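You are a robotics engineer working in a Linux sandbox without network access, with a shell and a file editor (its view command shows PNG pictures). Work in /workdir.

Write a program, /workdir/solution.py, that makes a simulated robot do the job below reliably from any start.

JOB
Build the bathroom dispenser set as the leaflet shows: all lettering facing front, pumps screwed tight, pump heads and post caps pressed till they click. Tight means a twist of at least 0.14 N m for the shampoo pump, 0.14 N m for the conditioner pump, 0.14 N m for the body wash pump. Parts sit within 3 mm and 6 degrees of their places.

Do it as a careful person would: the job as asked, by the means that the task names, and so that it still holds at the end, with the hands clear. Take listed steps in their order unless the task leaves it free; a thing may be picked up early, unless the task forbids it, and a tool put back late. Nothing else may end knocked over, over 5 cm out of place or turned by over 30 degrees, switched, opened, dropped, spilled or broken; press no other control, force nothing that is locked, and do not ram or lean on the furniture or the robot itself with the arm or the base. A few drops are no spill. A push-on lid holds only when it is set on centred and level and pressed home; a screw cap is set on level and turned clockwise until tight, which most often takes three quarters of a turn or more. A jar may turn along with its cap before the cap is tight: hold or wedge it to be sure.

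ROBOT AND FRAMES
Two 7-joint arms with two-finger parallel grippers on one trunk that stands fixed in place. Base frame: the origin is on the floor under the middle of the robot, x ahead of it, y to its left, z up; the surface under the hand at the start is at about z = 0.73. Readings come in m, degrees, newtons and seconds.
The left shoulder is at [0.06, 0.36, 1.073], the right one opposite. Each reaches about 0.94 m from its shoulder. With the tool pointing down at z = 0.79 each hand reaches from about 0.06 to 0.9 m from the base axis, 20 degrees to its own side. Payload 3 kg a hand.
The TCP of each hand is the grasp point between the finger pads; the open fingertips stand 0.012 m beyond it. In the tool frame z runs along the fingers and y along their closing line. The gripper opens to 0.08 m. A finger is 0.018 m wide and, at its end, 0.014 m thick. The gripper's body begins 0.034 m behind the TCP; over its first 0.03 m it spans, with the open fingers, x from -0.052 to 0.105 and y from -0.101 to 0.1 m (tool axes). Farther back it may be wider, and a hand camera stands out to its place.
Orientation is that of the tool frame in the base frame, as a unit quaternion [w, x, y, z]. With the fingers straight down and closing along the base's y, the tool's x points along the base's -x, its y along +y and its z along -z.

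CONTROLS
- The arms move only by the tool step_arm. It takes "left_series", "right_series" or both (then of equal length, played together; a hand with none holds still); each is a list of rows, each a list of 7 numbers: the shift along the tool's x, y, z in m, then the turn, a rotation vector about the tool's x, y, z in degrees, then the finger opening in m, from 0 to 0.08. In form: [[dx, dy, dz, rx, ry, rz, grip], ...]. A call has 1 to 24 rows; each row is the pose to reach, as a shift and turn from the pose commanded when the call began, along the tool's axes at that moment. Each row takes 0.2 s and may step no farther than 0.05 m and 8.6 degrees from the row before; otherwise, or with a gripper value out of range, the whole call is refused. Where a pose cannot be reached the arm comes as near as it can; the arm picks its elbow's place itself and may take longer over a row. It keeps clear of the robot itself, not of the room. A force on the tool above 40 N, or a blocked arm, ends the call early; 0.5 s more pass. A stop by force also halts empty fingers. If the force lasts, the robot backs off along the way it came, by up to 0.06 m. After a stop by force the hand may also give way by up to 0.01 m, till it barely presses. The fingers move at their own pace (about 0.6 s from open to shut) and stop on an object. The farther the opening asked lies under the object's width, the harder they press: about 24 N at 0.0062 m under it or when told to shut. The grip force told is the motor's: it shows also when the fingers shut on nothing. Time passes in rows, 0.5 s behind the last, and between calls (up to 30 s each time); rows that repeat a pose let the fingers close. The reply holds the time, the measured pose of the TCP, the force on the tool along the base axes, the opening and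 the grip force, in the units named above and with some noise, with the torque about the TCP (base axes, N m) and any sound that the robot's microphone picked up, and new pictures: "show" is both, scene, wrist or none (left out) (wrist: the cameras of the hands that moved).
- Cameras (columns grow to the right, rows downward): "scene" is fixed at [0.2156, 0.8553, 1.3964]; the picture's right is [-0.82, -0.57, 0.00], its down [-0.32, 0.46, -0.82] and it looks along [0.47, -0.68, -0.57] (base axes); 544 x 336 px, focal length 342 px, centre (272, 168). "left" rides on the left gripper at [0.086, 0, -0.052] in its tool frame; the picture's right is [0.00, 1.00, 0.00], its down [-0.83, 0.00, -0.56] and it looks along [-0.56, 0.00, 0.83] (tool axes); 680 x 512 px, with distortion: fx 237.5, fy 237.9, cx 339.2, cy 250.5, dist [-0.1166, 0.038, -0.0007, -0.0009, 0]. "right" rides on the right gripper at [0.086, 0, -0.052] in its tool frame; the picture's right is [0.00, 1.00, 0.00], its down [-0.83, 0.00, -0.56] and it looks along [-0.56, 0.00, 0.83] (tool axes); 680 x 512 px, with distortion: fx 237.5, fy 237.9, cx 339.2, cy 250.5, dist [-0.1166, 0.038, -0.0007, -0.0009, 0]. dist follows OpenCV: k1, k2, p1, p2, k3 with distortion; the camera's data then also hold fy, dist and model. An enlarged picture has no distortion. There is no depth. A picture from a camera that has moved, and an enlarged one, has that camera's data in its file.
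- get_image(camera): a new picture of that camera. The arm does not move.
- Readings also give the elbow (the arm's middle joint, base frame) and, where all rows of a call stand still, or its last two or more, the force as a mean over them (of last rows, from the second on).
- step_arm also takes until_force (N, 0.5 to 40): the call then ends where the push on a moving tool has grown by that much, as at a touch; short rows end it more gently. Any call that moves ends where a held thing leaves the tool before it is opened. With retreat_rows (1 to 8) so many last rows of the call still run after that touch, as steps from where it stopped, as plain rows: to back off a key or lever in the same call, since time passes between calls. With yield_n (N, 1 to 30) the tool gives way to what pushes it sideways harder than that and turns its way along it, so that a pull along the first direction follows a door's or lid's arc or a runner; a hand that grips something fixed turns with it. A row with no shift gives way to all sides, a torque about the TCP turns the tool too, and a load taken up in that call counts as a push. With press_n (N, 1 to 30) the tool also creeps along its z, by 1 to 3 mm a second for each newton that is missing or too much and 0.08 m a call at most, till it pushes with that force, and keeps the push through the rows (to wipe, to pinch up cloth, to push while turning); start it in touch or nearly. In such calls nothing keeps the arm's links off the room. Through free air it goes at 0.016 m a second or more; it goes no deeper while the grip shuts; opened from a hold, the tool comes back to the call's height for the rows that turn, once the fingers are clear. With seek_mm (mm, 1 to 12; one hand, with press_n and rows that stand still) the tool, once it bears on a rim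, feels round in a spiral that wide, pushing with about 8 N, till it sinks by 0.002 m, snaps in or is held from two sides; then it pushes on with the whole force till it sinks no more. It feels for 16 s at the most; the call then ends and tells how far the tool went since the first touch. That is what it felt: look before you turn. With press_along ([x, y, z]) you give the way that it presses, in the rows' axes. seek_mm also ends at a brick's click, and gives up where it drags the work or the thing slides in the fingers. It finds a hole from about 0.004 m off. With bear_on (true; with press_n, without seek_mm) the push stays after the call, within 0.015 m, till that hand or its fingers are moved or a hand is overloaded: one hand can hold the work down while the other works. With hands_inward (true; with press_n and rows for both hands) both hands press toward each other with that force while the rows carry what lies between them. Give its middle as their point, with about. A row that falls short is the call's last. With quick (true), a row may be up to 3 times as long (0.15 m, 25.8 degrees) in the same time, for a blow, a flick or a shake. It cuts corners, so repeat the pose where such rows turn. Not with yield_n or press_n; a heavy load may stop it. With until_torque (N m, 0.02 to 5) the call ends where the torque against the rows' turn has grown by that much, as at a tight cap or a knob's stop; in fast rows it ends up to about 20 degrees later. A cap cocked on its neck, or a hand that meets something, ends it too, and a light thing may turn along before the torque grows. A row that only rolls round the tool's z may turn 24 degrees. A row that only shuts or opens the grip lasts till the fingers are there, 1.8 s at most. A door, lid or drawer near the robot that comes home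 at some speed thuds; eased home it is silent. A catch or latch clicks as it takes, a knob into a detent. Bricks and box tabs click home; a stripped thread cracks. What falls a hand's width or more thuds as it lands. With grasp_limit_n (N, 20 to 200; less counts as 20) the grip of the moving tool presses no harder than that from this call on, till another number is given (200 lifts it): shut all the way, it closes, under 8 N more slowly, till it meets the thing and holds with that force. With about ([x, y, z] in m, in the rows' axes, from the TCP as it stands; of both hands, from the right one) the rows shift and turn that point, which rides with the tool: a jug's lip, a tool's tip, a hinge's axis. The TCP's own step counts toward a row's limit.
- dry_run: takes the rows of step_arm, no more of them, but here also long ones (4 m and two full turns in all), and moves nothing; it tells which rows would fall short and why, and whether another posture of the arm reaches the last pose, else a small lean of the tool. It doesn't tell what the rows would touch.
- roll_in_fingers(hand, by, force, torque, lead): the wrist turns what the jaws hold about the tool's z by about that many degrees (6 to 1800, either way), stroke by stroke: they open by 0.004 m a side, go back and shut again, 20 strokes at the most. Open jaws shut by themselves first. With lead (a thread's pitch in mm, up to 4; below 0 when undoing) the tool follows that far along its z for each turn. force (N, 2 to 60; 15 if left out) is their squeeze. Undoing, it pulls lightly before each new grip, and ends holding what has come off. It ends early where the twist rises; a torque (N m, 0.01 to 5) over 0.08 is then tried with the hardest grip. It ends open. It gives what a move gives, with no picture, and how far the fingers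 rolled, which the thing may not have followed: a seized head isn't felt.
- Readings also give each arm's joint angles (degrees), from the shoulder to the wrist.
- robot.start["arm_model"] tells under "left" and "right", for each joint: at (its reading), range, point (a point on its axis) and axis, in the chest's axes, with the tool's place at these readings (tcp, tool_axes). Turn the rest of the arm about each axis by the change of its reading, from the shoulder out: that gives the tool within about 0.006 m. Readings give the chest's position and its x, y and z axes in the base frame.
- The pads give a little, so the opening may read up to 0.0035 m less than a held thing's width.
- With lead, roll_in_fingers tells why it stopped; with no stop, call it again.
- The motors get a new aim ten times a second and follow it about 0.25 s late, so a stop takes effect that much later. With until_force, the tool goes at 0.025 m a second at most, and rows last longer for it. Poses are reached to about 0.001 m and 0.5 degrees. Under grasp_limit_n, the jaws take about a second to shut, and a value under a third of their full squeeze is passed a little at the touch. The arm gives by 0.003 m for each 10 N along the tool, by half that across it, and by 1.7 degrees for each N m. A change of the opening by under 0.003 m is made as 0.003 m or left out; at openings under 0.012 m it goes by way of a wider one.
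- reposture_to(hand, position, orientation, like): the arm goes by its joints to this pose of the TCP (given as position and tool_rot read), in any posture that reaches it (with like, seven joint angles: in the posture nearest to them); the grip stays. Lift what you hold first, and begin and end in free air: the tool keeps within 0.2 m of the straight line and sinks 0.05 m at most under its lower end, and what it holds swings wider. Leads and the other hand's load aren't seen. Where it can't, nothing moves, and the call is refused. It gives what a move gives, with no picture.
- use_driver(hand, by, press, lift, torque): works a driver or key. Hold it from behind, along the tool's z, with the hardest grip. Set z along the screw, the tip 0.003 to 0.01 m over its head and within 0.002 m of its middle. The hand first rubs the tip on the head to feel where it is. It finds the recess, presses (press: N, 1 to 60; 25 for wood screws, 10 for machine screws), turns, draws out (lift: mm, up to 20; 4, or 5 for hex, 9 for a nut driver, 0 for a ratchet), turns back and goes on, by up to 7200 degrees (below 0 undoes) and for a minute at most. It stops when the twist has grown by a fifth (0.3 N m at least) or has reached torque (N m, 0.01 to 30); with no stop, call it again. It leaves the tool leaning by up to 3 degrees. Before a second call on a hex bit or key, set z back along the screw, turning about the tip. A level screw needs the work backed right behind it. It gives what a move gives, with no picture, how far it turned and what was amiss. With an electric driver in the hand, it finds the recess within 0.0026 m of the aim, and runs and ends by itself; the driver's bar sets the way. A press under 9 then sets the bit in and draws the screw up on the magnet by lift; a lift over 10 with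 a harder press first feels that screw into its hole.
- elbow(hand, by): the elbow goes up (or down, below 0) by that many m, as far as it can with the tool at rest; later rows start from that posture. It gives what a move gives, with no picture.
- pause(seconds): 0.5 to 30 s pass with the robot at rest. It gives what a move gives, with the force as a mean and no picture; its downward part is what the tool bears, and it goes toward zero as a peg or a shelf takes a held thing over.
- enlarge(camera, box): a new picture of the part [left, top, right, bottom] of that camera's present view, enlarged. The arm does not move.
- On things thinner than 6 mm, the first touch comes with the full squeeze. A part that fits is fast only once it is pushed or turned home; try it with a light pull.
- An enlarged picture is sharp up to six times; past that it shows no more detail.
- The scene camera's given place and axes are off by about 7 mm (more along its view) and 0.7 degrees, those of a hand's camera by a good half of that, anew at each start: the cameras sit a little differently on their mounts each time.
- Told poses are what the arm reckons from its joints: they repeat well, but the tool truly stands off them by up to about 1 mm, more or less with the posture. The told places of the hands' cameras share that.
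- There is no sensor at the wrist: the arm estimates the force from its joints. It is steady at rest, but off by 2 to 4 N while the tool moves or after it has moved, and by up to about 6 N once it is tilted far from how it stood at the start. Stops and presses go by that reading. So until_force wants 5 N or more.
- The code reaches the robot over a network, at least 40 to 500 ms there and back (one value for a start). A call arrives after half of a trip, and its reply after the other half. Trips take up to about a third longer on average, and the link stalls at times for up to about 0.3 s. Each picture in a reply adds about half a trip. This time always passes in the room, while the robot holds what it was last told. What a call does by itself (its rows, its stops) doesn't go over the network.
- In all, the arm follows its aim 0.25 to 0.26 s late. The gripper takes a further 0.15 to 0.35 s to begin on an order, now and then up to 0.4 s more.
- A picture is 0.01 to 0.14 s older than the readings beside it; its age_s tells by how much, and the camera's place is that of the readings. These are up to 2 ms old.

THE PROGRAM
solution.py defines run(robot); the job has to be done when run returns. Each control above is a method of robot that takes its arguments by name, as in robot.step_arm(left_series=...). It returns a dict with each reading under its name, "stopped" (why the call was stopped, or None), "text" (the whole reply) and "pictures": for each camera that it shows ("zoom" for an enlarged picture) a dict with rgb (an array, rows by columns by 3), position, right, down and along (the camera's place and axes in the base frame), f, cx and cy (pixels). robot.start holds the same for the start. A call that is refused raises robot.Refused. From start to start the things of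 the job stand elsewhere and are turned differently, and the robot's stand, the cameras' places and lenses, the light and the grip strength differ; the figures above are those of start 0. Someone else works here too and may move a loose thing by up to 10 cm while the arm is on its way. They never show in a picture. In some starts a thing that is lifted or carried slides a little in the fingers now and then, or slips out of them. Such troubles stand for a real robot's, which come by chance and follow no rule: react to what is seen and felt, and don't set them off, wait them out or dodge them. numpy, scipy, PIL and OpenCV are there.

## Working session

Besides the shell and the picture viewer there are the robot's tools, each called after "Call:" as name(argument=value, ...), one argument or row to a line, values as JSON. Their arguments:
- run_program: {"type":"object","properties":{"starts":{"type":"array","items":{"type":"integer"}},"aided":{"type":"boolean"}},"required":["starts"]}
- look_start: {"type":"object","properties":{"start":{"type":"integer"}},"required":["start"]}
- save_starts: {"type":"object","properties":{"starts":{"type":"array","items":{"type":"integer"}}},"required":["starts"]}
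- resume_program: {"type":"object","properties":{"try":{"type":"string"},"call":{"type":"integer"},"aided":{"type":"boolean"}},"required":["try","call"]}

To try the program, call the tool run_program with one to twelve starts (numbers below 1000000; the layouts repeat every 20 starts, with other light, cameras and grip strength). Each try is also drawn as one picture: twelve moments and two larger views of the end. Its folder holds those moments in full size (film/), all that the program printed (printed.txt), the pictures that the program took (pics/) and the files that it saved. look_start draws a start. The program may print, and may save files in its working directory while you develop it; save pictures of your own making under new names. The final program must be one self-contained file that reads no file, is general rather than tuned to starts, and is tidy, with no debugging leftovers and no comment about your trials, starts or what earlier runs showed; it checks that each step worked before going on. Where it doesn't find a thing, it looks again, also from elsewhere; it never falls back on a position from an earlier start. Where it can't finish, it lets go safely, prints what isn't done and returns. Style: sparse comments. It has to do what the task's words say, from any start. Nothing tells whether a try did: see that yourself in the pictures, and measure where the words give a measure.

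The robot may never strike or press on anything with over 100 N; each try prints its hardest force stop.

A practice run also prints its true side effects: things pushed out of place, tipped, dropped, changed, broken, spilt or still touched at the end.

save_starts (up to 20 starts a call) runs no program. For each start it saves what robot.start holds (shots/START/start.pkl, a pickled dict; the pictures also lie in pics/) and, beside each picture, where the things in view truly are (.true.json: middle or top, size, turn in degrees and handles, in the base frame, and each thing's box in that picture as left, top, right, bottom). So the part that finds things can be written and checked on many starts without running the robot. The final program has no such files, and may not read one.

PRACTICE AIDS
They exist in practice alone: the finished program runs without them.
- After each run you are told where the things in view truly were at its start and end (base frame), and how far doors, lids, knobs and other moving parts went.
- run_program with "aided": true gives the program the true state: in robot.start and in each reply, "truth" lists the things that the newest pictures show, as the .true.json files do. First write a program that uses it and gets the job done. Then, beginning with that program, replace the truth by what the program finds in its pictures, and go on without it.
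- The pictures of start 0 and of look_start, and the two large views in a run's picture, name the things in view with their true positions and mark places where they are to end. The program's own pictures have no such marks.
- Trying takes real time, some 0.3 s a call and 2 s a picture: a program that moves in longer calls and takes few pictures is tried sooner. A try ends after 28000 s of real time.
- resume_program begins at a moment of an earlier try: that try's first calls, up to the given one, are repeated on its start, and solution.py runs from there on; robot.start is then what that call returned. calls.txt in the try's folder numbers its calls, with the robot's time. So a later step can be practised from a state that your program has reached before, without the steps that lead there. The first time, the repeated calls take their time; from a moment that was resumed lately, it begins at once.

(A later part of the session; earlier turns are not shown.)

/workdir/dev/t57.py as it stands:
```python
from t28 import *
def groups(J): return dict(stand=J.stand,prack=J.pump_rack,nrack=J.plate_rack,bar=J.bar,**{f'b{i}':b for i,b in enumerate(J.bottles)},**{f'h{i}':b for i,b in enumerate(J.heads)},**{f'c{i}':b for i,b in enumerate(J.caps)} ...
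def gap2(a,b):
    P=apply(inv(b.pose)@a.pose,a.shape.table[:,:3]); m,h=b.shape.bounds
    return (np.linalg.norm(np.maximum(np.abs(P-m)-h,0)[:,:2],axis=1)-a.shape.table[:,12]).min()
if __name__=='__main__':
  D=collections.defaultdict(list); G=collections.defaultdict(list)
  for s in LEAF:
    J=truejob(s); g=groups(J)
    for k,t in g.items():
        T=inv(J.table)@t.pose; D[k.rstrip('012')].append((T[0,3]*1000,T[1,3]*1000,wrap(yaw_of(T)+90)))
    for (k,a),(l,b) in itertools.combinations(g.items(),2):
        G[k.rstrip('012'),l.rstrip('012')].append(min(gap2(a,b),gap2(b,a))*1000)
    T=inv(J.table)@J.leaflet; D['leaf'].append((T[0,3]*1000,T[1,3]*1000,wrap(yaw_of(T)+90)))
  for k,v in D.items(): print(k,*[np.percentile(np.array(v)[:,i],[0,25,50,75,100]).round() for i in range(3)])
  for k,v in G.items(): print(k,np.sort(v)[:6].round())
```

```bash
cd /workdir/dev; cat p7_job.py; cat hook.py x10.py b.sh build.sh
```

```text
# ---------------------------------------------------------------- the job

def fit_in_hand(part, T, view, others):
    """The pose of a held part that was at T and may have slid or tipped, and the share of its outline that shows."""
    jaws, turn = mm(*view.tool[:3, 3] / MM, closing_yaw(view.tool)), 0.02 * bool(part.outline)
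    guesses = [(T, 2e-3)]
    for pitches, tip, keep in (([0], 2e-3, 2), (range(-12, 13, 3), 0.02, 3)):
        slid = [jaws @ mm(z=z, pitch=pitch) @ inv(jaws) @ T for z in np.arange(-22, 6) for pitch in pitches]
        guesses += [(G, tip) for _, G in search(part.shape, slid, [view], 0, 1.5, others, keep)]
    fits = [fit(part.shape, G, [view], (1e-4, 7e-4, 2e-3, tip / 3, tip, turn), CLOSE, others, jaws) for G, tip in guesses]
    note('holdfits', None, None, *[f'{s:.2f}/{apart(G, T)[1]:.1f}' for G, s in fits])
    return max(fits, key=lambda pair: pair[1] - 0.035 * apart(pair[0], T)[1])


class Job(Planner):

    # ---- taking and leaving

    def take(self, part, goal):
        """Looks at the part from close by and grips it in a way that suits goal. Returns the arm."""
        way = self.choose(part, part.pose, goal)
        if way.arm is None:
            raise Trouble(f'the {part.name} is out of reach')
        arm, grasp, part.pose = way.arm, way.grasp, way.start
        note('pick', part, part.pose, arm.side, way.cost, show(grasp.pose), round(arm.roll(part.pose @ grasp.pose)))
        part.tries[arm, grasp] += 1
        arm.opening, tool = grasp.width + OPEN_TO_TAKE, part.pose @ grasp.pose
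        self.travel(arm, arm.hover(tool), then=tool)
        self.locate(arm, part)
        tool = part.pose @ grasp.pose
        if arm.feel(tool @ frame(-0.025 * EZ), tool):
            raise Trouble(f'the fingers met something on the way to the {part.name}')
        arm.grip(0)
        note('gripped', None, None, arm.width * 1000, arm.squeeze)
        if not -0.004 < arm.width - grasp.width < 0.002:
            raise Trouble(f'the {part.name} was not gripped')
        arm.load, arm.held = part, inv(arm.pose) @ part.pose
        arm.source = part.pose, part.rack, part.seated
        return arm

    def pick(self, part, goal):
        arm = self.take(part, goal)
        lift, part.rack, part.seated = part.depth + 10 if part.seated else part.draw, None, False
        arm.go(raised(arm.aim, lift * MM), step=0.02)
        return arm

    def let_go(self, arm):
        """Opens the fingers and draws back."""
        part, arm.load = arm.load, None
        part.pose = arm.pose @ arm.held
        arm.grip(arm.width + OPEN_TO_LEAVE + MM)
        arm.go(arm.hover(arm.aim))

    def check_hold(self, arm):
        """Looks how the part lies in the fingers: as it did, or slid and tipped."""
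        part, T = arm.load, arm.pose @ arm.held
        view, others = arm.look(apply(T, part.shape.corners(0.012))), self.solids()[1:]
        note('HOLD', part, T, view, others, arm.pose)
        found, share = fit_in_hand(part, T, view, others)
        note('sight', part, found, share, 'hold', show(inv(T) @ found))
        if share < 0.4:
            raise Trouble(f'the {part.name} does not lie in the fingers as it should')
        arm.held = inv(arm.pose) @ found

    def leaving_pose(self, arm, goal):
        """Of the poses that are the same as goal to the held part, the best one to leave it in."""
        part = arm.load
        grasp = Grasp(0, inv(arm.held), arm.width)
        cost, T = self.easiest(arm, part, goal, grasp, part.depth + 12, OPEN_TO_LEAVE, self.solids())
        if not np.isfinite(cost):
            raise Trouble(f'the {part.name} cannot be left there as it is held')
        return T

    def set_down(self, arm, goal):
        """Leaves the held part at goal, on the table or in its rack."""
        part = arm.load
        over = raised(goal, (max(part.draw, part.depth) + 5) * MM)
        self.travel(arm, over @ inv(arm.held), part.low, goal @ inv(arm.held))
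        if part is not self.stand:
            with contextlib.suppress(Trouble):
                self.check_hold(arm)
        over, tool = over @ inv(arm.held), goal @ inv(arm.held)
        if not arm.feel(raised(over, -0.003), raised(tool, 0.004), force=8 + max(0, -arm.force[2])):
            arm.go(tool)
        elif arm.pose[2, 3] > tool[2, 3] + 0.012:
            arm.go(over)
            raise Trouble(f'something is in the way of the {part.name}')
        self.let_go(arm)
        part.pose = goal

    def shift(self, part, goal):
        """Sets the part down elsewhere on the table."""
        arm = self.pick(part, goal)
        self.set_down(arm, self.leaving_pose(arm, goal))
        part.tries.clear()
        self.locate(arm, part)

    def set_up_stand(self):
        aside, spot = self.bottles_in_the_way()
        for bottle in aside:
            self.find_front(bottle)
            self.shift(bottle, self.stopover(bottle, spot @ bottle.goal, (spot, self.stand.pose)))
        if spot is not self.stand.pose:
            self.shift(self.stand, spot)

    # ---- putting a part in

    def check_stand(self, arm, part):
        """Looks where the stand is, and the part that takes this one."""
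        self.move_stand(self.sight(arm, self.stand, (2e-3, 2e-3, 1e-3, 0, 0, 0.01), (0, 16), 0.72, 0.5)[0])
        if part.host:
            part.host.pose = self.sight(arm, part.host, (1e-3, 1e-3, 0, 0, 0, 0), (0, 3), 0.5, 0.4)[0]

    def bears(self, arm, T, poses=()):
        """Goes by the poses to T. Returns whether something keeps the hand from getting down there."""
        if arm.play([*poses, T, T, T]):
            raise Trouble(f'the {arm.side} hand met too much force')
        note('bears', None, None, np.round((arm.pose[:3, 3] - T[:3, 3]) / MM, 1), np.round(arm.force, 1), len(poses))
        return arm.pose[2, 3] - T[2, 3] > 1.4 * MM

    def lower(self, arm, seat, height, snug):
        """Lowers the held part by light steps, and taps round for the way in where it lands on a rim."""
        for up in np.linspace(height, 0, int(np.ceil(height / 2.6)) + 1)[1:]:
            T = raised(seat, up * MM)
            if self.bears(arm, T):
                if arm.pose[2, 3] - seat[2, 3] < snug * MM:
                    break
                T = raised(T, arm.pose[2, 3] - T[2, 3] - 2.8 * MM)
                for radius in (0.7, 1.3, 1.9, 2.5):
                    angles = np.linspace(0, 2 * np.pi, int(8 * radius) + 2)
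                    taps = [mm(radius * np.cos(a), radius * np.sin(a), z) @ T for a in angles for z in (1.5, 0)]
                    if not self.bears(arm, T, taps):
                        break
                else:
                    return False
        return True

    def insert(self, arm, part):
        """Brings the held part over its place, looks and lowers it. Returns whether it went in."""
        goal = self.leaving_pose(arm, self.place_of(part))
        spin, over = inv(self.place_of(part)) @ goal, raised(goal, (part.depth - part.drop + 12) * MM) @ inv(arm.held)
        beside = [arm.within_reach(frame(self.stand.pose[:3, :3] @ (0, way * part.aside * MM, up)) @ over)
                  for up in (0.0, 0.04, 0.09) for way in (-1, 1)]
        free = [T for T in beside if part.aside and self.is_free(arm, T, 0.012)]
        self.travel(arm, min(free or [over], key=lambda T: 5 * T[2, 3] + apart(T, arm.aim)[0]), part.low)
        self.check_hold(arm)
        self.check_stand(arm, part)
        place = self.place_of(part) @ spin @ inv(arm.held)
        over = raised(place, (part.depth - part.drop + 12) * MM)
        height = (part.rim or part.depth) - part.drop + 2.5
        if free:
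            self.move(arm, over, low=True)
        if arm.feel(raised(over, -0.006), raised(place, height * MM)):
            return False
        return self.lower(arm, raised(place, part.proud * MM), height - part.proud, max(1.8, part.snug - part.drop))

    def withdraw(self, arm):
        """Tries the held part with a light pull and draws it out of its place unless it is fast. Returns whether it came."""
        part, start = arm.load, arm.pose
        arm.play([start] * 3)
        if arm.feel(raised(start, 0.01), step=0.002):
            arm.go(start)
            return False
        over = raised(self.place_of(part), (part.depth - part.drop + 12) * MM) @ inv(arm.held)
        arm.feel(raised(arm.aim, max(0, over[2, 3] - arm.aim[2, 3])))
        return True

    def press(self, arm):
        """Pushes down till it clicks. Returns whether it did, or at least holds against a pull."""
        for _ in range(9):
            if 'snap' in arm.sounds or arm.force[2] > 30:
                break
            arm.play([raised(arm.aim, -3 * MM)] * 3)
            note('pressed', None, None, f'{arm.pose[2, 3] / MM:.1f}', np.round(arm.force, 1), arm.sounds)
        arm.play([arm.pose] * 4)
        return 'snap' in arm.sounds or not self.withdraw(arm)

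    def free_turn(self, arm, T, way):
        """How far the hand can turn from T: clockwise for way 1, back for -1."""
        solids = self.solids(*self.pumps)
        for angle in range(8, 320, 8):
            P = T @ mm(yaw=way * angle)
            if abs(arm.roll(T) - way * angle) > 146 or self.gaps(arm.balls(), P, solids).min() < MM:
                return angle - 8
        return 312

    def regrip(self, arm, T):
        """Lets go of the collar and takes it anew at T, with the hand turned back."""
        arm.grip(arm.width + 7 * MM)
        back = raised(T, 0.016) @ mm(yaw=-self.free_turn(arm, raised(T, 0.016), -1))
        arm.go(raised(arm.aim, 0.016), back, raised(back, -0.016))
        arm.grip(0)

    def screw(self, arm, part):
        """Turns the pump till the twist stops the hand three times running. Returns whether it did."""
        arm.play([raised(arm.pose, -2.5 * MM)] * 2)
        arm.load, part.pose = None, arm.pose @ arm.held
        home = (self.stand.pose @ part.goal)[2, 3]
        stops, turned = 0, 0.0
        for _ in range(16):
            room = self.free_turn(arm, arm.aim, 1)
            if room < (48 if turned else 16):
                self.regrip(arm, frame(part.pose[:3, 3] + 15 * MM * EZ, arm.aim[:3, :3]))
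                room = self.free_turn(arm, arm.aim, 1)
            start = arm.aim
            strokes = [start @ mm(z=a * LEAD / 360, yaw=a) for a in range(8, room + 1, 8)]
            stopped = arm.play(strokes + strokes[-1:], until_torque=0.3)
            angle = arm.roll(start) - arm.roll(arm.pose)
            turned += angle
            part.pose[2, 3] = max(home, part.pose[2, 3] - angle * LEAD / 360 * MM)
            stops = 0 if not stopped else stops + 1 if angle < 45 else 1
            note('turned', None, None, turned, f'{arm.pose[2, 3] / MM:.1f}', np.round(arm.force, 1), stops)
            if stops == 3 or turned > 1500:
                break
        arm.load, arm.held = part, inv(arm.pose) @ part.pose
        return stops == 3

    def set_upright(self, arm, plate, side):
        """Pushes a plate upright with the shut fingertips; side is 1 if it leans to the rear, else -1."""
        def tips(y, z):
            point = mm(0, side * y, z + 1.5 * side, 90, -33) @ DOWN
            return self.stand.pose @ plate.goal @ point @ mm(-9 * side, 0, -10.5 + 1.5 * side)

        arm.grip(0)
        self.travel(arm, tips(11, 36))
        arm.feel(tips(11, 26.5), tips(2, 26.5), step=0.002)
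        arm.go(tips(7, 27), tips(7, 36), step=0.005)
        arm.opening = 0.06
        self.travel(arm, arm.hover(self.stand.pose @ plate.goal @ plate.grasps[0].pose))

    def inspect(self, arm, part):
        """How the part sits against its place, seen from here or else from other sides; None if it is not there."""
        place, been = self.stand.pose @ part.goal, [arm.aim]
        if isinstance(part, Plate):
            guesses = [place @ frame(0.004 * EZ, rot(EX * lean)) @ mm(z=-4) for lean in (0, -0.18, 0.18)]
            spread = (2e-3, 7e-4, 5e-4, 0.1, 0, 0.03)
        else:
            guesses = [raised(place, dz * MM) for dz in (0, 4, 8)]
            spread = (2e-3, 2e-3, 2e-3, 0, 0, 0.05 * bool(part.outline))
        while True:
            view, others = arm.look(apply(place, part.shape.corners(0.005))), self.solids(part)[1:]
            fits = [fit(part.shape, G, [view], spread, CLOSE, others, G) for G in guesses]
            T, share = max(fits, key=lambda pair: pair[1] - 20 * (pair[0][2, 3] - place[2, 3]))
            note('sight', part, T, share, 'placed', show(inv(place) @ T))
            if share > 0.45:
                return inv(place) @ T
            poses = [P for P in self.viewpoints(arm, apply(place, part.shape.bounds[0]), 0.2, 0)
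                     if all(apart(P, B)[1] > 25 for B in been)]
            if len(been) == 3 or not poses:
                return None
            been.append(min(poses, key=lambda P: arm.eye(P) @ place[:3, 1]))
            self.travel(arm, been[-1])

    def confirm(self, arm, part):
        """Looks whether the part sits in its place, and sets a leaning plate upright."""
        D = self.inspect(arm, part)
        for _ in range(4):
            if isinstance(part, Plate) and D is not None and tilt_of(D) > 4:
                self.set_upright(arm, part, np.sign(D[1, 2]))
                D = self.inspect(arm, part)
        part.seated = D is not None
        part.pose = self.stand.pose @ part.goal @ D if part.seated else None
        part.done = part.seated and np.linalg.norm(D[:3, 3]) < 3 * MM and apart(D, frame())[1] < 6
        if not part.done:
            raise Trouble(f'the {part.name} does not sit in its place')

    def fetch(self, part):
        """Picks the part up to suit its place, by way of the table if one grasp will not do. Returns the arm."""
        if part.pose is None:
            raise Trouble(f'the {part.name} was not found')
        for other in self.in_the_way(part):
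            self.shift(other, self.stopover(other, self.place_of(other), [part.pose]))
        if tilt_of(part.pose) > 45:
            self.shift(part, self.stopover(part, self.place_of(part)))
        self.find_front(part)
        if part.lies and not part.seated and self.choose(part, part.pose, self.place_of(part)).cost > 2:
            self.shift(part, self.stopover(part, self.place_of(part)))
        return self.pick(part, self.place_of(part))

    def fasten(self, arm, part):
        return self.screw(arm, part) if isinstance(part, Pump) else not part.proud or self.press(arm)

    def install(self, part):
        arm = self.take(part, part.pose) if part.seated and part.proud else self.fetch(part)
        for _ in range(3):
            arm.sounds = ''
            part.seated = part.seated or self.insert(arm, part) or not self.withdraw(arm)
            if part.seated and self.fasten(arm, part):
                break
            part.seated = part.seated and not self.withdraw(arm)
        else:
            raise Trouble(f'the {part.name} did not go in')
        self.let_go(arm)
        self.confirm(arm, part)
        if part is self.plates[1]:
            for plate in self.plates[::2]:
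                self.confirm(arm, plate)

    # ---- after trouble

    def over(self, arm, T):
        """Whether what the hand holds, or has just held, is right above T."""
        return np.linalg.norm((arm.pose @ arm.held - T)[:2, 3]) < 0.008

    def trace(self, arm):
        """Looks whether a part that slipped out has dropped into its place, or back to where it came from."""
        part, arm.lost, places = arm.lost, None, [arm.source]
        if part is not self.stand:
            places.append((raised(self.place_of(part), (part.proud - part.drop) * MM), None, True))
        places = [place for place in places if self.over(arm, place[0])]
        arm.grip(0.06)
        for part.pose, part.rack, part.seated in places:
            with contextlib.suppress(Trouble):
                return self.locate(arm, part)
        part.pose, part.rack, part.seated = None, None, False

    def get_clear(self, arm):
        """Parks the hand, and by the arm's joints where a straight way fails."""
        try:
            self.park(arm)
        except Trouble:
            if not arm.feel(self.clearing(arm, arm.aim), step=0.012, force=15):
                arm.reposture(arm.home)

    def put_back(self, arm):
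        part, (pose, rack, seated) = arm.load, arm.source
        if not part.low:
            self.get_clear(arm)
        self.set_down(arm, pose)
        part.rack, part.seated = rack, seated

    def back_off(self, arm):
        """Frees the hand and parks it. A part that is in its place stays there; any other goes back."""
        part = arm.load
        if part in self.parts and not part.seated and self.over(arm, self.place_of(part)):
            part.seated = not self.withdraw(arm)
        if part and part.seated:
            self.let_go(arm)
        elif part:
            self.put_back(arm)
        elif not arm.parked():
            if arm.lost:
                self.trace(arm)
            elif arm.squeeze > 4:
                arm.grip(arm.width + OPEN_TO_LEAVE)
            with contextlib.suppress(Trouble):
                arm.feel(arm.hover(arm.aim), step=0.012, force=15)
        self.get_clear(arm)

    def abandon(self, arm):
        """Lowers what the hand still holds onto the freest part of the table."""
        part = arm.load
        spots = [mm(x, arm.sign * y, self.level / MM) for x in range(440, 701, 40) for y in range(0, 401, 40)]
        spot = spots[self.free_spots(part, spots, 0.03).argmax()]
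        self.travel(arm, frame(spot[:3, 3] + 0.15 * EZ, arm.aim[:3, :3]))
        arm.feel(raised(arm.aim, -0.14), force=8 + max(0, -arm.force[2]))
        self.let_go(arm)

    # ---- the whole

    def persist(self, step, *args):
        """Takes the step; after any trouble backs off, looks round and tries anew."""
        for left in range(5, -1, -1):
            try:
                if self.stale:
                    for arm in sorted(self.arms, key=Arm.parked) if self.surveys else ():
                        self.back_off(arm)
                    self.look_round()
                return step(*args)
            except (Trouble, self.robot.Refused) as trouble:
                print(f'Trouble: {trouble}.')
                self.stale = True
                if not left:
                    raise

    def build(self):
        self.persist(self.set_up_stand)
        self.assemble()

    def assemble(self):
        for _ in range(2):
            for part in self.parts:
                if not part.done:
                    self.persist(self.install, part)

    def finish(self):
        """Leaves the hands empty and clear."""
        for arm in sorted(self.arms, key=Arm.parked) * 2:
            with contextlib.suppress(Trouble, self.robot.Refused):
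                self.back_off(arm)
            with contextlib.suppress(Trouble, self.robot.Refused):
                if arm.load:
                    self.abandon(arm)

# ---- dev hooks
import pickle, time, os
_n=[0]; _calls=[0]; TAG=['']; TRUTH={}; ROBOT=[None]; T0=time.process_time()
_look=Arm.look
def _look2(self,*a,**k):
    v=_look(self,*a,**k); _n[0]+=1
    v.name=f'v{_n[0]:03d}'
    pickle.dump(dict(pic=dict(v.pic_raw,rgb=None),tcp=v.tool[:3,3],opening=v.opening,mount=self.lens.mount,error=self.lens.error.copy(),table=self.lens.table,side=self.side,tag=TAG[0],call=_calls[0],joints=self.joints),open(v.name+'.pkl','wb'))
    return v
Arm.look=_look2
_vi=View.__init__
def _vi2(self,pic,*a,**k):
    _vi(self,pic,*a,**k); self.pic_raw={k:v for k,v in pic.items() if k!='rgb'}
View.__init__=_vi2
class Spy:
    def __init__(s,r): s.r=r; s.start=r.start; s.Refused=r.Refused; s.t=0; s.took(r.start); ROBOT[0]=s
    def took(s,r):
        s.t=r.get('time_s',s.t)
        if r.get('truth'):
            new=r['truth']; s.seen=new
            tcps=[np.array(r[k+'_position']) for k in('left','right') if k+'_position' in r]
            s.tcps=tcps or s.__dict__.get('tcps',[])
            for k,t in enumerate(new):
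                key=t['name']+str(sum(q['name']==t['name'] for q in new[:k])) if t['name']!='post cap' or sum(q['name']=='post cap' for q in new)==2 else None
                old=TRUTH.get(key); TRUTH[key]=t; t['far']=min([np.linalg.norm(p-t['centre']) for p in s.tcps]+[1])>.075
                if key and old and t['far'] and old['far']:
                    d=np.linalg.norm(np.array(t['centre'])-old['centre'])
                    if d>0.004 or abs(wrap(t['yaw']-old['yaw']))>6 or abs(t['tilt']-old['tilt'])>6: print(f"MOVED t{s.t:.0f} {t['name']} by {d*1000:.0f} {old['centre']} y{old['yaw']} -> {t['centre']} y{t['yaw']} tilt {t['tilt']}")
    def __getattr__(s,n):
        f=getattr(s.r,n)
        def g(**k):
            r=f(**k); _calls[0]+=1; s.took(r)
            extra={a:b for a,b in r.items() if a not in('text','pictures','truth','time_s','stopped') and not a.startswith(('left_','right_','chest')) and 'joints allow' not in a}
            extra={a:b for a,b in extra.items() if not a.startswith('stopped')}
            if n!='enlarge' and (r.get('stopped') or extra or n not in('step_arm','pause')): print(f'      #{_calls[0]} {n}',{a:b for a,b in k.items() if 'series' not in a and n!='reposture_to'},'stopped:',str(r.get('stopped')).split('; the commanded')[0].replace('the force on the tool changed by as much as was asked','touch'),extra)
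            return r
        return g
def show(T): return f"({T[0,3]*1000:.1f} {T[1,3]*1000:.1f} {T[2,3]*1000:.1f} y{yaw_of(T):.1f} t{tilt_of(T):.1f})"
def true_of(thing,T):
    name={'stand':'dispenser stand'}.get(thing.name,'post cap' if 'cap' in thing.name else thing.name)
    c=[t for t in ROBOT[0].__dict__.get('seen',[]) if t['name']==name]
    if not c: return ''
    m=apply(T,thing.shape.bounds[0]*(1,1,1)); t=min(c,key=lambda t:np.linalg.norm(np.array(t['centre'])-m))
    if name.endswith('head'): m=apply(T,np.array([0,-.0119,.0102]))
    d=(m-t['centre'])*1000
    return f" | err {d[0]:.1f} {d[1]:.1f} {d[2]:.1f} y{wrap(yaw_of(T)-t['yaw'],thing.outline or 1e-6):.1f} truetilt {t['tilt']}"
def note(what,thing=None,T=None,*more):
    if what=='HOLD':
        names={id(v):k for k,v in globals().items() if isinstance(v,Shape)}
        return pickle.dump(dict(name=thing.name,T=T,others=[(names[id(s)],O) for s,O in more[1] if id(s) in names],truth=ROBOT[0].__dict__.get('seen')),open(f'hold_{_n[0]}.pkl','wb'))
    print(f'  #{_calls[0]} v{_n[0]} t{ROBOT[0].t:.0f} c{time.process_time()-T0:.0f}',what,thing.name if thing else '',show(T) if T is not None else '',*[f'{m:.3f}' if isinstance(m,(float,np.floating)) else m for m in more],true_of(thing,T) if T is not None and what in('sight','found') or what.startswith('cal') else '',flush=True)
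def save_state(J,tag):
    S=dict(things={t.name:(t.pose,t.done,t.fronts,t.rack and t.rack.name,t.seated) for t in J.things},top={k:getattr(J,k) for k in('table','table_size','leaflet','level')},
      arms=[({k:v for k,v in a.__dict__.items() if k not in('robot','reply','lens','fingers','load','source','lost')},a.lens.__dict__,a.load and a.load.name) for a in J.arms],call=_calls[0])
    pickle.dump(S,open(f'state_{_calls[0]}.pkl','wb')); print(f'== state {_calls[0]} {tag}')
def load_state(robot,path):
    S=pickle.load(open(path,'rb')); arms=[]
    for d,l,load in S['arms']:
        a=Arm.__new__(Arm); a.__dict__.update(d); a.robot=robot; a.lens=Lens(l['mount']); a.lens.__dict__.update(l); a.fingers=True; a.calibrated=True; a.source=a.lost=None; a.elbow_out=d.get('elbow_out',False); a.home=mm(430,a.sign*540,1090)@DOWN; a.sounds=''; a.load=load; arms.append(a)
    it=iter(arms); init=Arm.__init__; new=Arm.__new__
    G=globals(); real=G['Arm']; G['Arm']=lambda r,s:next(it)
    J=Job(robot); G['Arm']=real
    for t in J.things:
        t.pose,t.done,t.fronts,*r=S['things'][t.name]; t.seated=r[1] if len(r)>1 else t.done; t.rack=next((q for q in J.things if r and q.name==r[0]),None)
    for a in arms: a.load=next((t for t in J.things if t.name==a.load),None)
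    J.__dict__.update(S['top']); J.furnish(); J.stale=False; J.surveys=1; _calls[0]=S['call']
    return J
_install=Job.install
def _install2(self,part):
    save_state(self,'before '+part.name); return _install(self,part)
Job.install=_install2
import builtins
_log=open('log.txt','w')
def print(*a,**k):
    builtins.print(*a,file=_log,flush=True)
    if str(a[0]).startswith(('Trouble','GAVE','NOT','MOVED','Not','Done')): builtins.print(f'#{_calls[0]}',*[str(x)[:150] for x in a])
def run(robot):
    robot=Spy(robot)
    J=robot.job=load_state(robot,RESUME) if RESUME else Job(robot)
    try: J.assemble() if RESUME else J.build()
    except (Trouble,robot.Refused) as t: print('GAVE UP',t); save_state(J,'gave up')
    J.finish()
    print('NOT PLACED',[p.name for p in J.parts if not p.done])
#!/bin/bash
# dev build; optional: run-prefix call [main file]
cd /workdir/dev
if [ -n "$1" ]; then echo "RESUME='$(ls -d /workdir/runs/$1*|head -1)/state_$2.pkl'" > _r.py; else echo "RESUME=None" > _r.py; fi
./build.sh hook.py _r.py ${3:-x10.py}
#!/bin/bash
# usage: build.sh [extra files...]   (no extras = production)
cd /workdir/dev
cat p[0-9]*_*.py "$@" > ../solution.py
python3 -m pyflakes ../solution.py 2>/dev/null | head
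python3 -c "import ast;ast.parse(open('/workdir/solution.py').read())" && wc -l ../solution.py
```

```bash
cd /workdir/dev; cat dv.py t28.py t58.py t63.py ed.py; cat /tmp/r0.txt | head -60
```

```text
import pickle,glob,os,sys,json,time
for f in sorted(glob.glob('/workdir/dev/p[0-9]*_*.py')): exec(compile(open(f).read(),f,'exec'))
from PIL import Image
def rundir(n): return n if isinstance(n,str) else glob.glob(f'/workdir/runs/{n:03d}_*')[0]
def views(run,tag=None,shared=True,nums=None):
    run=rundir(run); out=[]; lenses={}
    pngs=sorted(glob.glob(run+'/pics/*_zoom.png'),key=lambda f:int(os.path.basename(f).split('_')[0]))
    fs=sorted(glob.glob(run+'/v[0-9]*.pkl'),key=lambda f:int(os.path.basename(f)[1:-4]))
    pngs=pngs[len(pngs)-len(fs):]
    for k,(f,png) in enumerate(zip(fs,pngs)):
        if nums and k+1 not in nums: continue
        d=pickle.load(open(f,'rb'))
        if tag and not any(d['tag'].startswith(t) for t in ([tag] if isinstance(tag,str) else tag)): continue
        L=lenses.setdefault(d['side'],Lens(d['mount'])) if shared else Lens(d['mount'])
        L.error=d['error']
        v=View(dict(d['pic'],rgb=np.array(Image.open(png).convert('RGB'))),L,d['tcp'],d['opening']); v.d=d; v.tag=d['tag']; v.side=d['side']; v.num=k+1
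        out.append(v)
    return out
def truth(start):
    T={}
    for c in ['scene','left','right']:
        for t in json.load(open(f'/workdir/shots/{start%20}/pics/000_{c}.true.json'))['things']:
            T[(t['name'],tuple(t['centre']))]=t
    return list(T.values())
def draw(view,items=(),scale=1,others=()):
    im=cv2.resize(view.rgb,None,fx=scale,fy=scale,interpolation=cv2.INTER_CUBIC if scale>1 else cv2.INTER_AREA)
    im=(255*(im/255.)**0.8).astype(np.uint8)
    for shape,T in items:
        Q,uv,n,w=view.edges(shape,T,others)
        for p in uv: cv2.circle(im,tuple(np.round(((p+.5)*scale-.5)*16).astype(int)),11,(255,0,0),-1,cv2.LINE_AA,4)
    return im
def sheet(name,ims,cols=2,rot=True,labels=None):
    h=max(i.shape[0] for i in ims);w=max(i.shape[1] for i in ims)
    M=np.zeros((-(-len(ims)//cols)*h,cols*w,3),np.uint8)
    for k,i in enumerate(ims):
        M[k//cols*h:k//cols*h+i.shape[0],k%cols*w:k%cols*w+i.shape[1]]=i[::-1,::-1] if rot else i
        if labels: cv2.putText(M,str(labels[k]),(k%cols*w+3,k//cols*h+14),0,.45,(255,255,0),1,cv2.LINE_AA)
    Image.fromarray(M).save(f'/workdir/pics/{name}.png')
def show(T): return f"({T[0,3]*1000:.2f} {T[1,3]*1000:.2f} {T[2,3]*1000:.2f} yaw {yaw_of(T):.2f} tilt {tilt_of(T):.2f})"
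def dims(make,par,sets,names=None,iters=6,reach=0.8,verbose=True,free=(1,1,0,0,0,1)):
    from scipy.spatial import cKDTree
    par=dict(par); names=names or list(par)
    for it in range(iters):
        sh=make(**par); rows=[];Js=[];Ws=[]
        shs={k:make(**{**par,k:par[k]+1e-3}) for k in names}
        for S in sets:
            S[0],q=fit(sh,S[0],S[1],free,(reach,reach)); T=S[0]
            for v in S[1]:
                Q,uv,n,w=v.edges(sh,T)
                if not len(Q): continue
                px=max(1.5,reach*MM*v.scale(T[:3,3])); off,tr=find_edges(v,uv,n,px); J=[]
                for k in names:
                    Q2,uv2,_,_=v.edges(shs[k],T)
                    d,i=cKDTree(Q2).query(Q); uv2=np.where(d[:,None]<1e-5,uv2[i],uv)
                    J.append(((uv2-uv)*n).sum(1)/1e-3)
                Js.append(np.array(J).T);rows.append(off);Ws.append(np.c_[w*tr,np.full(len(w),px*.4)])
        J=np.vstack(Js);e=np.concatenate(rows);W0=np.vstack(Ws);d=np.zeros(len(names))
        for _ in range(8):
            W=W0[:,0]/(1+((e-J@d)/W0[:,1])**2)**2
            d=np.linalg.solve(J.T@(J*W[:,None])+0.3*np.eye(len(d)),J.T@(W*e))
        for k,x in zip(names,d): par[k]+=x
    if verbose: print({k:round(float(v),2) for k,v in par.items()},'rms',np.sqrt((W*(e-J@d)**2).sum()/W.sum()).round(3))
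    return par
def tpose(start,name,k=0):
    t=[t for t in truth(start) if t['name']==name][k]; c=np.array(t['centre'])*1000; z=t['foot_top_z'][0]*1000
    T=mm(c[0],c[1],z,t['yaw'])
    if name.endswith('head'): T=T@mm(0,12,0)
    if name.endswith('pump'): T=T@mm(0,0,84)
    return T
def calib(V,side,T0,use=('stand','survey','far'),fingers=True,verbose=True):
    vs=[v for v in V if v.side==side]; lens=vs[0].lens; lens.error=np.zeros(6)
    S=[]
    fv=[v for v in vs if v.tag=='fingers'][0]
    if fingers:
        if fv.opening is not None: fv.gap=fv.opening; fv.opening=None
        S.append(Sight(finger_edges(fv.gap),fv.tool,[fv],np.zeros(6)))
    st=Sight(STAND,T0,[v for v in vs if v.tag in use],(1,1,.003,0,0,1))
    refine(S+[st],(7,6,5,4,3,2.5,2,1.5,1.2,.8,.6,.6),lens)
    if verbose: print(side,np.round(lens.error*1000,2),show(st.pose),[round(s.share,2) for s in S+[st]])
    return st.pose
def defaults(f):
    import inspect
    return {k:v.default for k,v in inspect.signature(f).parameters.items()}
NAMES=('shampoo','conditioner','body wash')
def tworld(s):
    W={'stand':(STAND,tpose(s,'dispenser stand')),'bar':(BAR,tpose(s,'lock bar'))}
    for i,n in enumerate(NAMES):
        W[f'bottle{i}']=(BOTTLE,tpose(s,n+' bottle')); W[f'pump{i}']=(PUMP,tpose(s,n+' pump')); W[f'head{i}']=(HEAD,tpose(s,n+' pump head')); W[f'plate{i}']=(PLATE,tpose(s,n+' name plate'))
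    for k in (0,1): W[f'cap{k}']=(CAP,tpose(s,'post cap',k))
    W['prack']=(PUMP_RACK,W['pump1'][1]@mm(z=-100)); W['nrack']=(PLATE_RACK,W['plate0'][1]@mm(z=-4))
    return W
def survey_runs():
    CAL=pickle.load(open('/workdir/dev/CAL.pkl','rb'))
    for run in sorted(glob.glob('/workdir/runs/01[01]_*')):
        s=int(run.split('start')[1]); V=views(run)
        for v in V: v.lens.error=CAL[s,v.side]['error']
        yield s,V
_calls=[0]
def note(*a): pass
_src=open('/workdir/dev/hook.py').read(); exec(_src[_src.index('def load_state'):_src.index('_install=Job')])
class _R: Refused=Exception
def state(run,call): return load_state(_R(),glob.glob(f'/workdir/runs/{run}*/state_{call}.pkl')[0])
def surveys():
    """(label, start, views) for every survey on record; only those before anything was moved."""
    for s,V in survey_runs():
        vs=[v for v in V if v.tag in('survey','far')]
        for side in('left','right'):
            q=[v for v in vs if v.side==side]; q[0].lens.table=table_tint(q,.73)
        yield f'old{s}',s,vs
    for run in sorted(glob.glob('/workdir/runs/*')):
        n=int(os.path.basename(run)[:3]); s=int(run.split('start')[1])
        if n<24 or not os.path.exists(run+'/v016.pkl') or pickle.load(open(run+'/v001.pkl','rb'))['call']>10: continue
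        every=run.endswith('024_start2')
        V=views(run,nums=None if every else range(1,18))
        for v in V: v.lens.table=v.d['table'] if v.num>9 else v.lens.table
        if not every: 
            d={side:[v for v in V if v.side==side][-1].d for side in('left','right')}
        yield f'{n}_{s}',s,V[:4]+V[5:9]
        if every:
            for k in range(16,56,8): yield f'{n}_{s}_{k}',s,V[k:k+8]
from dv import *
import dv
class Fake:
    def __init__(s,st): s.start=pickle.load(open(f'/workdir/shots/{st}/start.pkl','rb'))
def note(w,th,T,*a): print('   ',w,show(T),*[round(float(x),3) for x in a])
dv.note=note
LEAF=pickle.load(open('LEAF.pkl','rb'))
def truejob(s,cls=Planner):
    J=cls(Fake(s)); W=tworld(s)
    J.stand.pose=W['stand'][1]; J.bar.pose=W['bar'][1]; J.pump_rack.pose=W['prack'][1]; J.plate_rack.pose=W['nrack'][1]
    J.bar_rest.pose=J.bar.pose@mm(z=-12)
    for n,L in (('bottle',J.bottles),('cap',J.caps),('pump',J.pumps),('head',J.heads),('plate',J.plates)):
        for i,t in enumerate(L): t.pose=W[f'{n}{i}'][1]
    J.leaflet,J.table,J.table_size=LEAF[s]; length,width=J.table_size
    J.fixtures=[(Shape(1000).box(0, 0, -40, 0, length, 3 * width),J.table),(Shape(1000).box(length / 2 + 50, 0, 0, 900, 100, 3 * width),J.table),(LEAFLET,J.leaflet@LEAFLET_LEAN)]
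    return J
def trial(J,s):
    t0=time.time()
    print(s,show(J.stand.pose))
    aside,T=J.bottles_in_the_way(); c=0
    for b in aside:
        b.pose=J.stopover(b,T@b.goal,(T,J.stand.pose)); print('  aside',b.name,show(b.pose))
    w=J.choose(J.stand,J.stand.pose,T)
    lift=None
    if w.arm:
        arm=w.arm; arm.load,arm.held,arm.width=J.stand,inv(w.grasp.pose),.0576
        a,b=raised(w.start@w.grasp.pose,.015),raised(w.goal@w.grasp.pose,.015)
        v=J.route(arm,a,b,arm.balls(),J.solids(),0.0); arm.load=None; lift=v and round((v[1][2,3]-a[2,3])*1000+15)
    print('  ->',round(w.cost,1),show(T),w.arm and w.arm.side,'lift',lift,round(time.time()-t0,1))
    J.stand.pose=T; out=[]
    for p in J.parts:
      g=J.place_of(p)
      try:
        for o in J.in_the_way(p):
            S=J.stopover(o,J.place_of(o),[p.pose]); out.append(f'<{o.name} aside {J.choose(o,o.pose,S).cost:.1f}>'); o.pose=S
        w=J.choose(p,p.pose,g)
        if w.cost>2 and p.lies:
            S=J.stopover(p,g); out.append(f'[{w.cost:.1f} via {J.choose(p,p.pose,S).cost:.1f}]'); p.pose=S; w=J.choose(p,p.pose,g)
        if not w.arm: raise Trouble('no way')
        out.append(f'{w.arm.side[0]}{w.cost:.2f}'+'C'*int(w.arm.cramped(w.start@w.grasp.pose)))
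      except Trouble as t: out.append(f'FAIL({p.name})')
      p.pose=T@p.goal; p.seated=True
    print('  ',*out,round(time.time()-t0,1),flush=True)
if __name__=='__main__':
  for s in map(int,sys.argv[1:]) if sys.argv[1:] else LEAF: trial(truejob(s),s)
# random layouts
from t57 import *
import dv
dv.note=lambda *a:None
POOL=collections.defaultdict(list)
for s in LEAF:
    J=truejob(s)
    for k,t in groups(J).items(): POOL[k.rstrip('012')].append(inv(J.table)@t.pose)
def randomjob(seed):
    rng=np.random.default_rng(seed)
    while True:
        J=truejob(int(rng.choice(list(LEAF)))); g=groups(J); done=[]
        foot=apply(J.leaflet,np.arange(-.21,.211,.01)[:,None]*EX)
        for k,t in g.items():
            kind=k.rstrip('012'); old=t.pose
            for _ in range(200):
                T=J.table@POOL[kind][rng.integers(len(POOL[kind]))]; T=frame(np.r_[rng.normal(0,.015,2),0])@spun(T,rng.uniform(-180,180) if kind in('stand','b') else rng.normal(0,8))
                T[2,3]=old[2,3]; t.pose=T
                C=apply(T,t.shape.corners()); L=apply(inv(J.leaflet),C)
                if J.on_table(C,.015) and C[:,0].min()>.36 and not ((np.abs(L[:,0])<.23)&(L[:,1]>-.02)).any() and all(min(gap2(t,o),gap2(o,t))>(.028 if kind=='b' else .02) for o in done): break
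            else: break
            done.append(t)
            for p in {'prack':J.pumps,'nrack':J.plates,'bar':[J.bar_rest]}.get(kind,[]): p.pose=T@inv(old)@p.pose
        else: return J
if __name__=='__main__':
    for s in range(int(sys.argv[1]),int(sys.argv[2])):
        try: trial(randomjob(s),s)
        except Trouble as t: print('FAIL',t)
from dv import *
import dv
def note(w,th,T,*a):
    if T is not None: print('    ',show(T),np.round(apply(T,(0,0,.061))*1000),*[round(float(x),2) for x in a])
dv.note=note
for run,st,name,ends,truth_ in (('032_start16',163,'body wash bottle',(56,68,80),(416,281,774)),('032_start17',56,'shampoo bottle',(33,43,53),(648,90,767)),('032_start10',146,'body wash bottle',(52,62,72),(656,-80,754))):
    J=state(run,st); part=next(p for p in J.parts if p.name==name); part.pose=None
    for e in ends:
        V=views('/workdir/runs/'+run,nums=range(e-9,e+1))
        for v in V: v.lens.table=v.d['table']
        J.views=V; t0=time.time(); print(run,e,truth_)
        T=J.plan([part]).find(part); print('  ->',T is not None and show(T),round(time.time()-t0,1))
def sub(f,a,b,n=1):
    s=open(f).read(); assert s.count(a)>=1,(f,a); open(f,'w').write(s.replace(a,b,n))
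def between(f,a,b,new):
    s=open(f).read(); i=s.index(a); j=s.index(b,i) if b else len(s); open(f,'w').write(s[:i]+new+s[j:])
0 (513.07 -75.95 730.00 yaw 88.35 tilt 0.00)
  -> 1.2 (520.00 -20.00 730.00 yaw -110.00 tilt 0.00) left lift 15 6.4
   l0.00 l0.00 l0.10 l0.01 r0.00 r0.00 r0.01 r0.01 r0.01 r0.00 r0.00 r0.00 r0.26 l2.14C l0.00 8.4
1 (585.20 -2.05 730.00 yaw 138.31 tilt 0.00)
  -> 0.5 (600.00 -60.00 730.00 yaw -50.00 tilt 0.00) right lift 35 12.1
   l0.00 l0.00 l0.00 l0.01 r0.00 r0.00 r0.01 r0.01 r0.01 r0.00 r0.00 r0.15 l1.00C l1.00C r0.68 14.3
2 (575.16 -48.20 730.00 yaw 24.09 tilt 0.00)
  -> 0.5 (540.00 -20.00 730.00 yaw -80.00 tilt 0.00) left lift 15 2.2
   l0.00 l0.00 l0.00 l0.01 r0.00 r0.00 r0.01 r0.01 r0.01 r0.00 r0.13 r0.00 l1.00C l1.00C r0.00 4.2
3 (585.67 -45.73 730.00 yaw 12.58 tilt 0.00)
  -> 0.5 (620.00 -80.00 730.00 yaw -60.00 tilt 0.00) right lift 15 10.9
   l0.10 l0.00 l0.38 l0.01 r0.00 r0.04 r0.01 r0.01 r0.01 r0.00 r0.00 r0.00 l1.00C l1.20C l0.00 13.0
4 (699.38 -6.54 730.00 yaw 128.10 tilt 0.00)
  -> 0.5 (580.00 20.00 730.00 yaw -90.00 tilt 0.00) right lift 15 11.1
   l0.13 [2.2 via 1.9] l0.00 l0.00 l0.01 r0.00 r0.10 r0.01 r0.01 r0.01 r0.55 r0.00 r0.00 l0.00 l0.00 FAIL(conditioner name plate) 65.6
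5 (608.63 8.27 730.00 yaw -80.11 tilt 0.00)
  -> 0.5 (608.63 8.27 730.00 yaw -80.11 tilt 0.00) left lift 15 2.6
   l0.00 l0.00 l0.00 l0.01 r0.00 r0.05 r0.01 r0.01 r0.01 r0.00 r0.00 r0.25 l0.15 l0.00 l1.00C 4.6
6 (572.15 26.70 730.00 yaw -161.18 tilt 0.00)
  -> inf (572.15 26.70 730.00 yaw -161.18 tilt 0.00) None lift None 3.3
   l0.00 l0.00 l0.00 l0.01 r0.44 r0.00 r0.01 r0.01 r0.02 r0.15 r0.15 l0.00 l0.15 l1.00C l0.00 9.0
7 (513.01 74.27 730.00 yaw 178.43 tilt 0.00)
  -> 0.5 (600.00 100.00 730.00 yaw -100.00 tilt 0.00) left lift 15 11.8
   l0.10 l0.00 l0.00 l0.02 l0.00 r0.00 l0.01 r0.01 r0.01 l0.12 r0.00 r0.00 l1.86C l1.72C l1.37C 17.2
8 (669.95 -85.42 730.00 yaw 122.88 tilt 0.00)
  -> 0.5 (580.00 20.00 730.00 yaw -90.00 tilt 0.00) right lift 15 3.2
   l0.10 l0.38 l1.07 l0.01 r0.00 r0.00 r0.01 r0.01 r0.01 r0.15 r0.00 r0.81 l0.00 l0.00 FAIL(conditioner name plate) 6.2
9 (558.29 21.64 730.00 yaw 157.18 tilt 0.00)
  -> 0.5 (540.00 20.00 730.00 yaw -130.00 tilt 0.00) left lift 15 5.5
   l0.00 l0.00 l0.00 l0.01 r0.00 r0.00 r0.01 r0.01 r0.01 r0.15 r0.50 r0.52 l1.21C l1.00C r0.00 7.8
10 (637.12 -21.73 730.00 yaw 55.74 tilt 0.00)
  -> 0.5 (580.00 20.00 730.00 yaw -80.00 tilt 0.00) left lift 15 5.2
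   l0.00 l0.95 l0.00 l0.01 r0.00 r0.00 r0.01 r0.01 r0.01 r0.00 r0.00 r0.00 l1.00C l0.15 l1.00C 7.4
11 (682.40 35.37 730.00 yaw 16.33 tilt 0.00)
  -> 0.5 (640.00 60.00 730.00 yaw -40.00 tilt 0.00) left lift 15 305.4
   l0.74 l0.10 l0.38 l0.01 r0.00 r0.10 r1.11 r0.47 r0.24 r0.00 r0.00 r0.69 FAIL(shampoo name plate) l0.00 FAIL(conditioner name plate) 328.5
12 (646.04 21.10 730.00 yaw 55.19 tilt 0.00)
  -> 0.5 (520.00 60.00 730.00 yaw -90.00 tilt 0.00) left lift 15 13.7
   l0.00 l0.39 l0.00 l0.01 r0.91 r0.00 r0.01 r0.01 r0.01 r0.00 r0.50 r0.00 l1.00C l1.00C l0.31 23.6
13 (518.78 82.91 730.00 yaw -173.05 tilt 0.00)
  -> 0.5 (520.00 120.00 730.00 yaw -90.00 tilt 0.00) left lift 15 4.8
   l0.00 l0.00 l0.00 l0.01 r0.41 r0.00 r0.01 r0.01 r0.01 r0.00 l0.00 r0.00 l2.06C l1.64C l1.73C 9.5
14 (708.31 -14.60 730.00 yaw 126.64 tilt 0.00)
  -> 0.5 (580.00 80.00 730.00 yaw -90.00 tilt 0.00) right lift 15 2.9
   l0.00 l0.17 l0.00 l0.01 r0.12 r0.00 r0.70 r0.01 r0.01 r0.15 r0.00 r0.00 l0.00 l0.00 l0.15 8.4
15 (557.75 105.04 730.00 yaw 139.14 tilt 0.00)
  -> 0.5 (540.00 80.00 730.00 yaw -90.00 tilt 0.00) right lift 15 3.1
   l0.00 l0.00 l0.00 l0.01 r0.00 r0.00 r0.01 r0.01 r0.01 r0.55 r0.00 r0.00 l1.00C l1.00C l0.15 6.2
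16 (505.46 80.59 730.00 yaw -170.69 tilt 0.00)
  -> 0.5 (500.00 100.00 730.00 yaw -100.00 tilt 0.00) left lift 15 9.0
   l0.00 l0.00 l0.00 l0.01 r0.03 r0.00 r0.01 r0.01 r0.01 r0.00 r0.13 r0.00 l1.52C l1.12C l1.33C 14.8
17 (613.72 83.39 730.00 yaw 9.78 tilt 0.00)
  -> 0.5 (600.00 60.00 730.00 yaw -70.00 tilt 0.00) left lift 15 3.6
   l0.10 l0.10 l0.00 l0.01 r0.00 r0.00 r0.01 r0.01 r0.01 r0.00 r0.00 r0.00 l0.15 l1.00C l0.00 6.0
18 (485.42 -21.08 730.00 yaw -81.85 tilt 0.00)
  -> 0.5 (485.42 -21.08 730.00 yaw -81.85 tilt 0.00) left lift 15 2.6
   l0.00 l0.00 l0.00 r0.39 r0.00 r0.00 r0.01 r0.01 r0.01 r0.15 r0.00 r0.00 l1.08C l1.30C r0.05 6.1
19 (619.19 33.81 730.00 yaw 19.58 tilt 0.00)
  -> 0.5 (520.00 80.00 730.00 yaw -90.00 tilt 0.00) left lift 15 3.9
   l0.00 l0.38 l0.05 l0.01 r0.00 r0.00 r0.02 r0.01 r0.01 r0.00 r0.50 r0.00 l0.00 l0.00 FAIL(conditioner name plate) 6.1
```

```bash
cd /workdir/dev; ./snap.sh; cat t57.py | head -40; grep -n "cost\b" p7_job.py
```

```text
from t28 import *
def groups(J): return dict(stand=J.stand,prack=J.pump_rack,nrack=J.plate_rack,bar=J.bar,**{f'b{i}':b for i,b in enumerate(J.bottles)},**{f'h{i}':b for i,b in enumerate(J.heads)},**{f'c{i}':b for i,b in enumerate(J.caps)})
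def gap2(a,b):
    P=apply(inv(b.pose)@a.pose,a.shape.table[:,:3]); m,h=b.shape.bounds
    return (np.linalg.norm(np.maximum(np.abs(P-m)-h,0)[:,:2],axis=1)-a.shape.table[:,12]).min()
if __name__=='__main__':
  D=collections.defaultdict(list); G=collections.defaultdict(list)
  for s in LEAF:
    J=truejob(s); g=groups(J)
    for k,t in g.items():
        T=inv(J.table)@t.pose; D[k.rstrip('012')].append((T[0,3]*1000,T[1,3]*1000,wrap(yaw_of(T)+90)))
    for (k,a),(l,b) in itertools.combinations(g.items(),2):
        G[k.rstrip('012'),l.rstrip('012')].append(min(gap2(a,b),gap2(b,a))*1000)
    T=inv(J.table)@J.leaflet; D['leaf'].append((T[0,3]*1000,T[1,3]*1000,wrap(yaw_of(T)+90)))
  for k,v in D.items(): print(k,*[np.percentile(np.array(v)[:,i],[0,25,50,75,100]).round() for i in range(3)])
  for k,v in G.items(): print(k,np.sort(v)[:6].round())
27:        note('pick', part, part.pose, arm.side, way.cost, show(grasp.pose), round(arm.roll(part.pose @ grasp.pose)))
71:        cost, T = self.easiest(arm, part, goal, grasp, part.depth + 12, OPEN_TO_LEAVE, self.solids())
72:        if not np.isfinite(cost):
278:        if part.lies and not part.seated and self.choose(part, part.pose, self.place_of(part)).cost > 2:
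```

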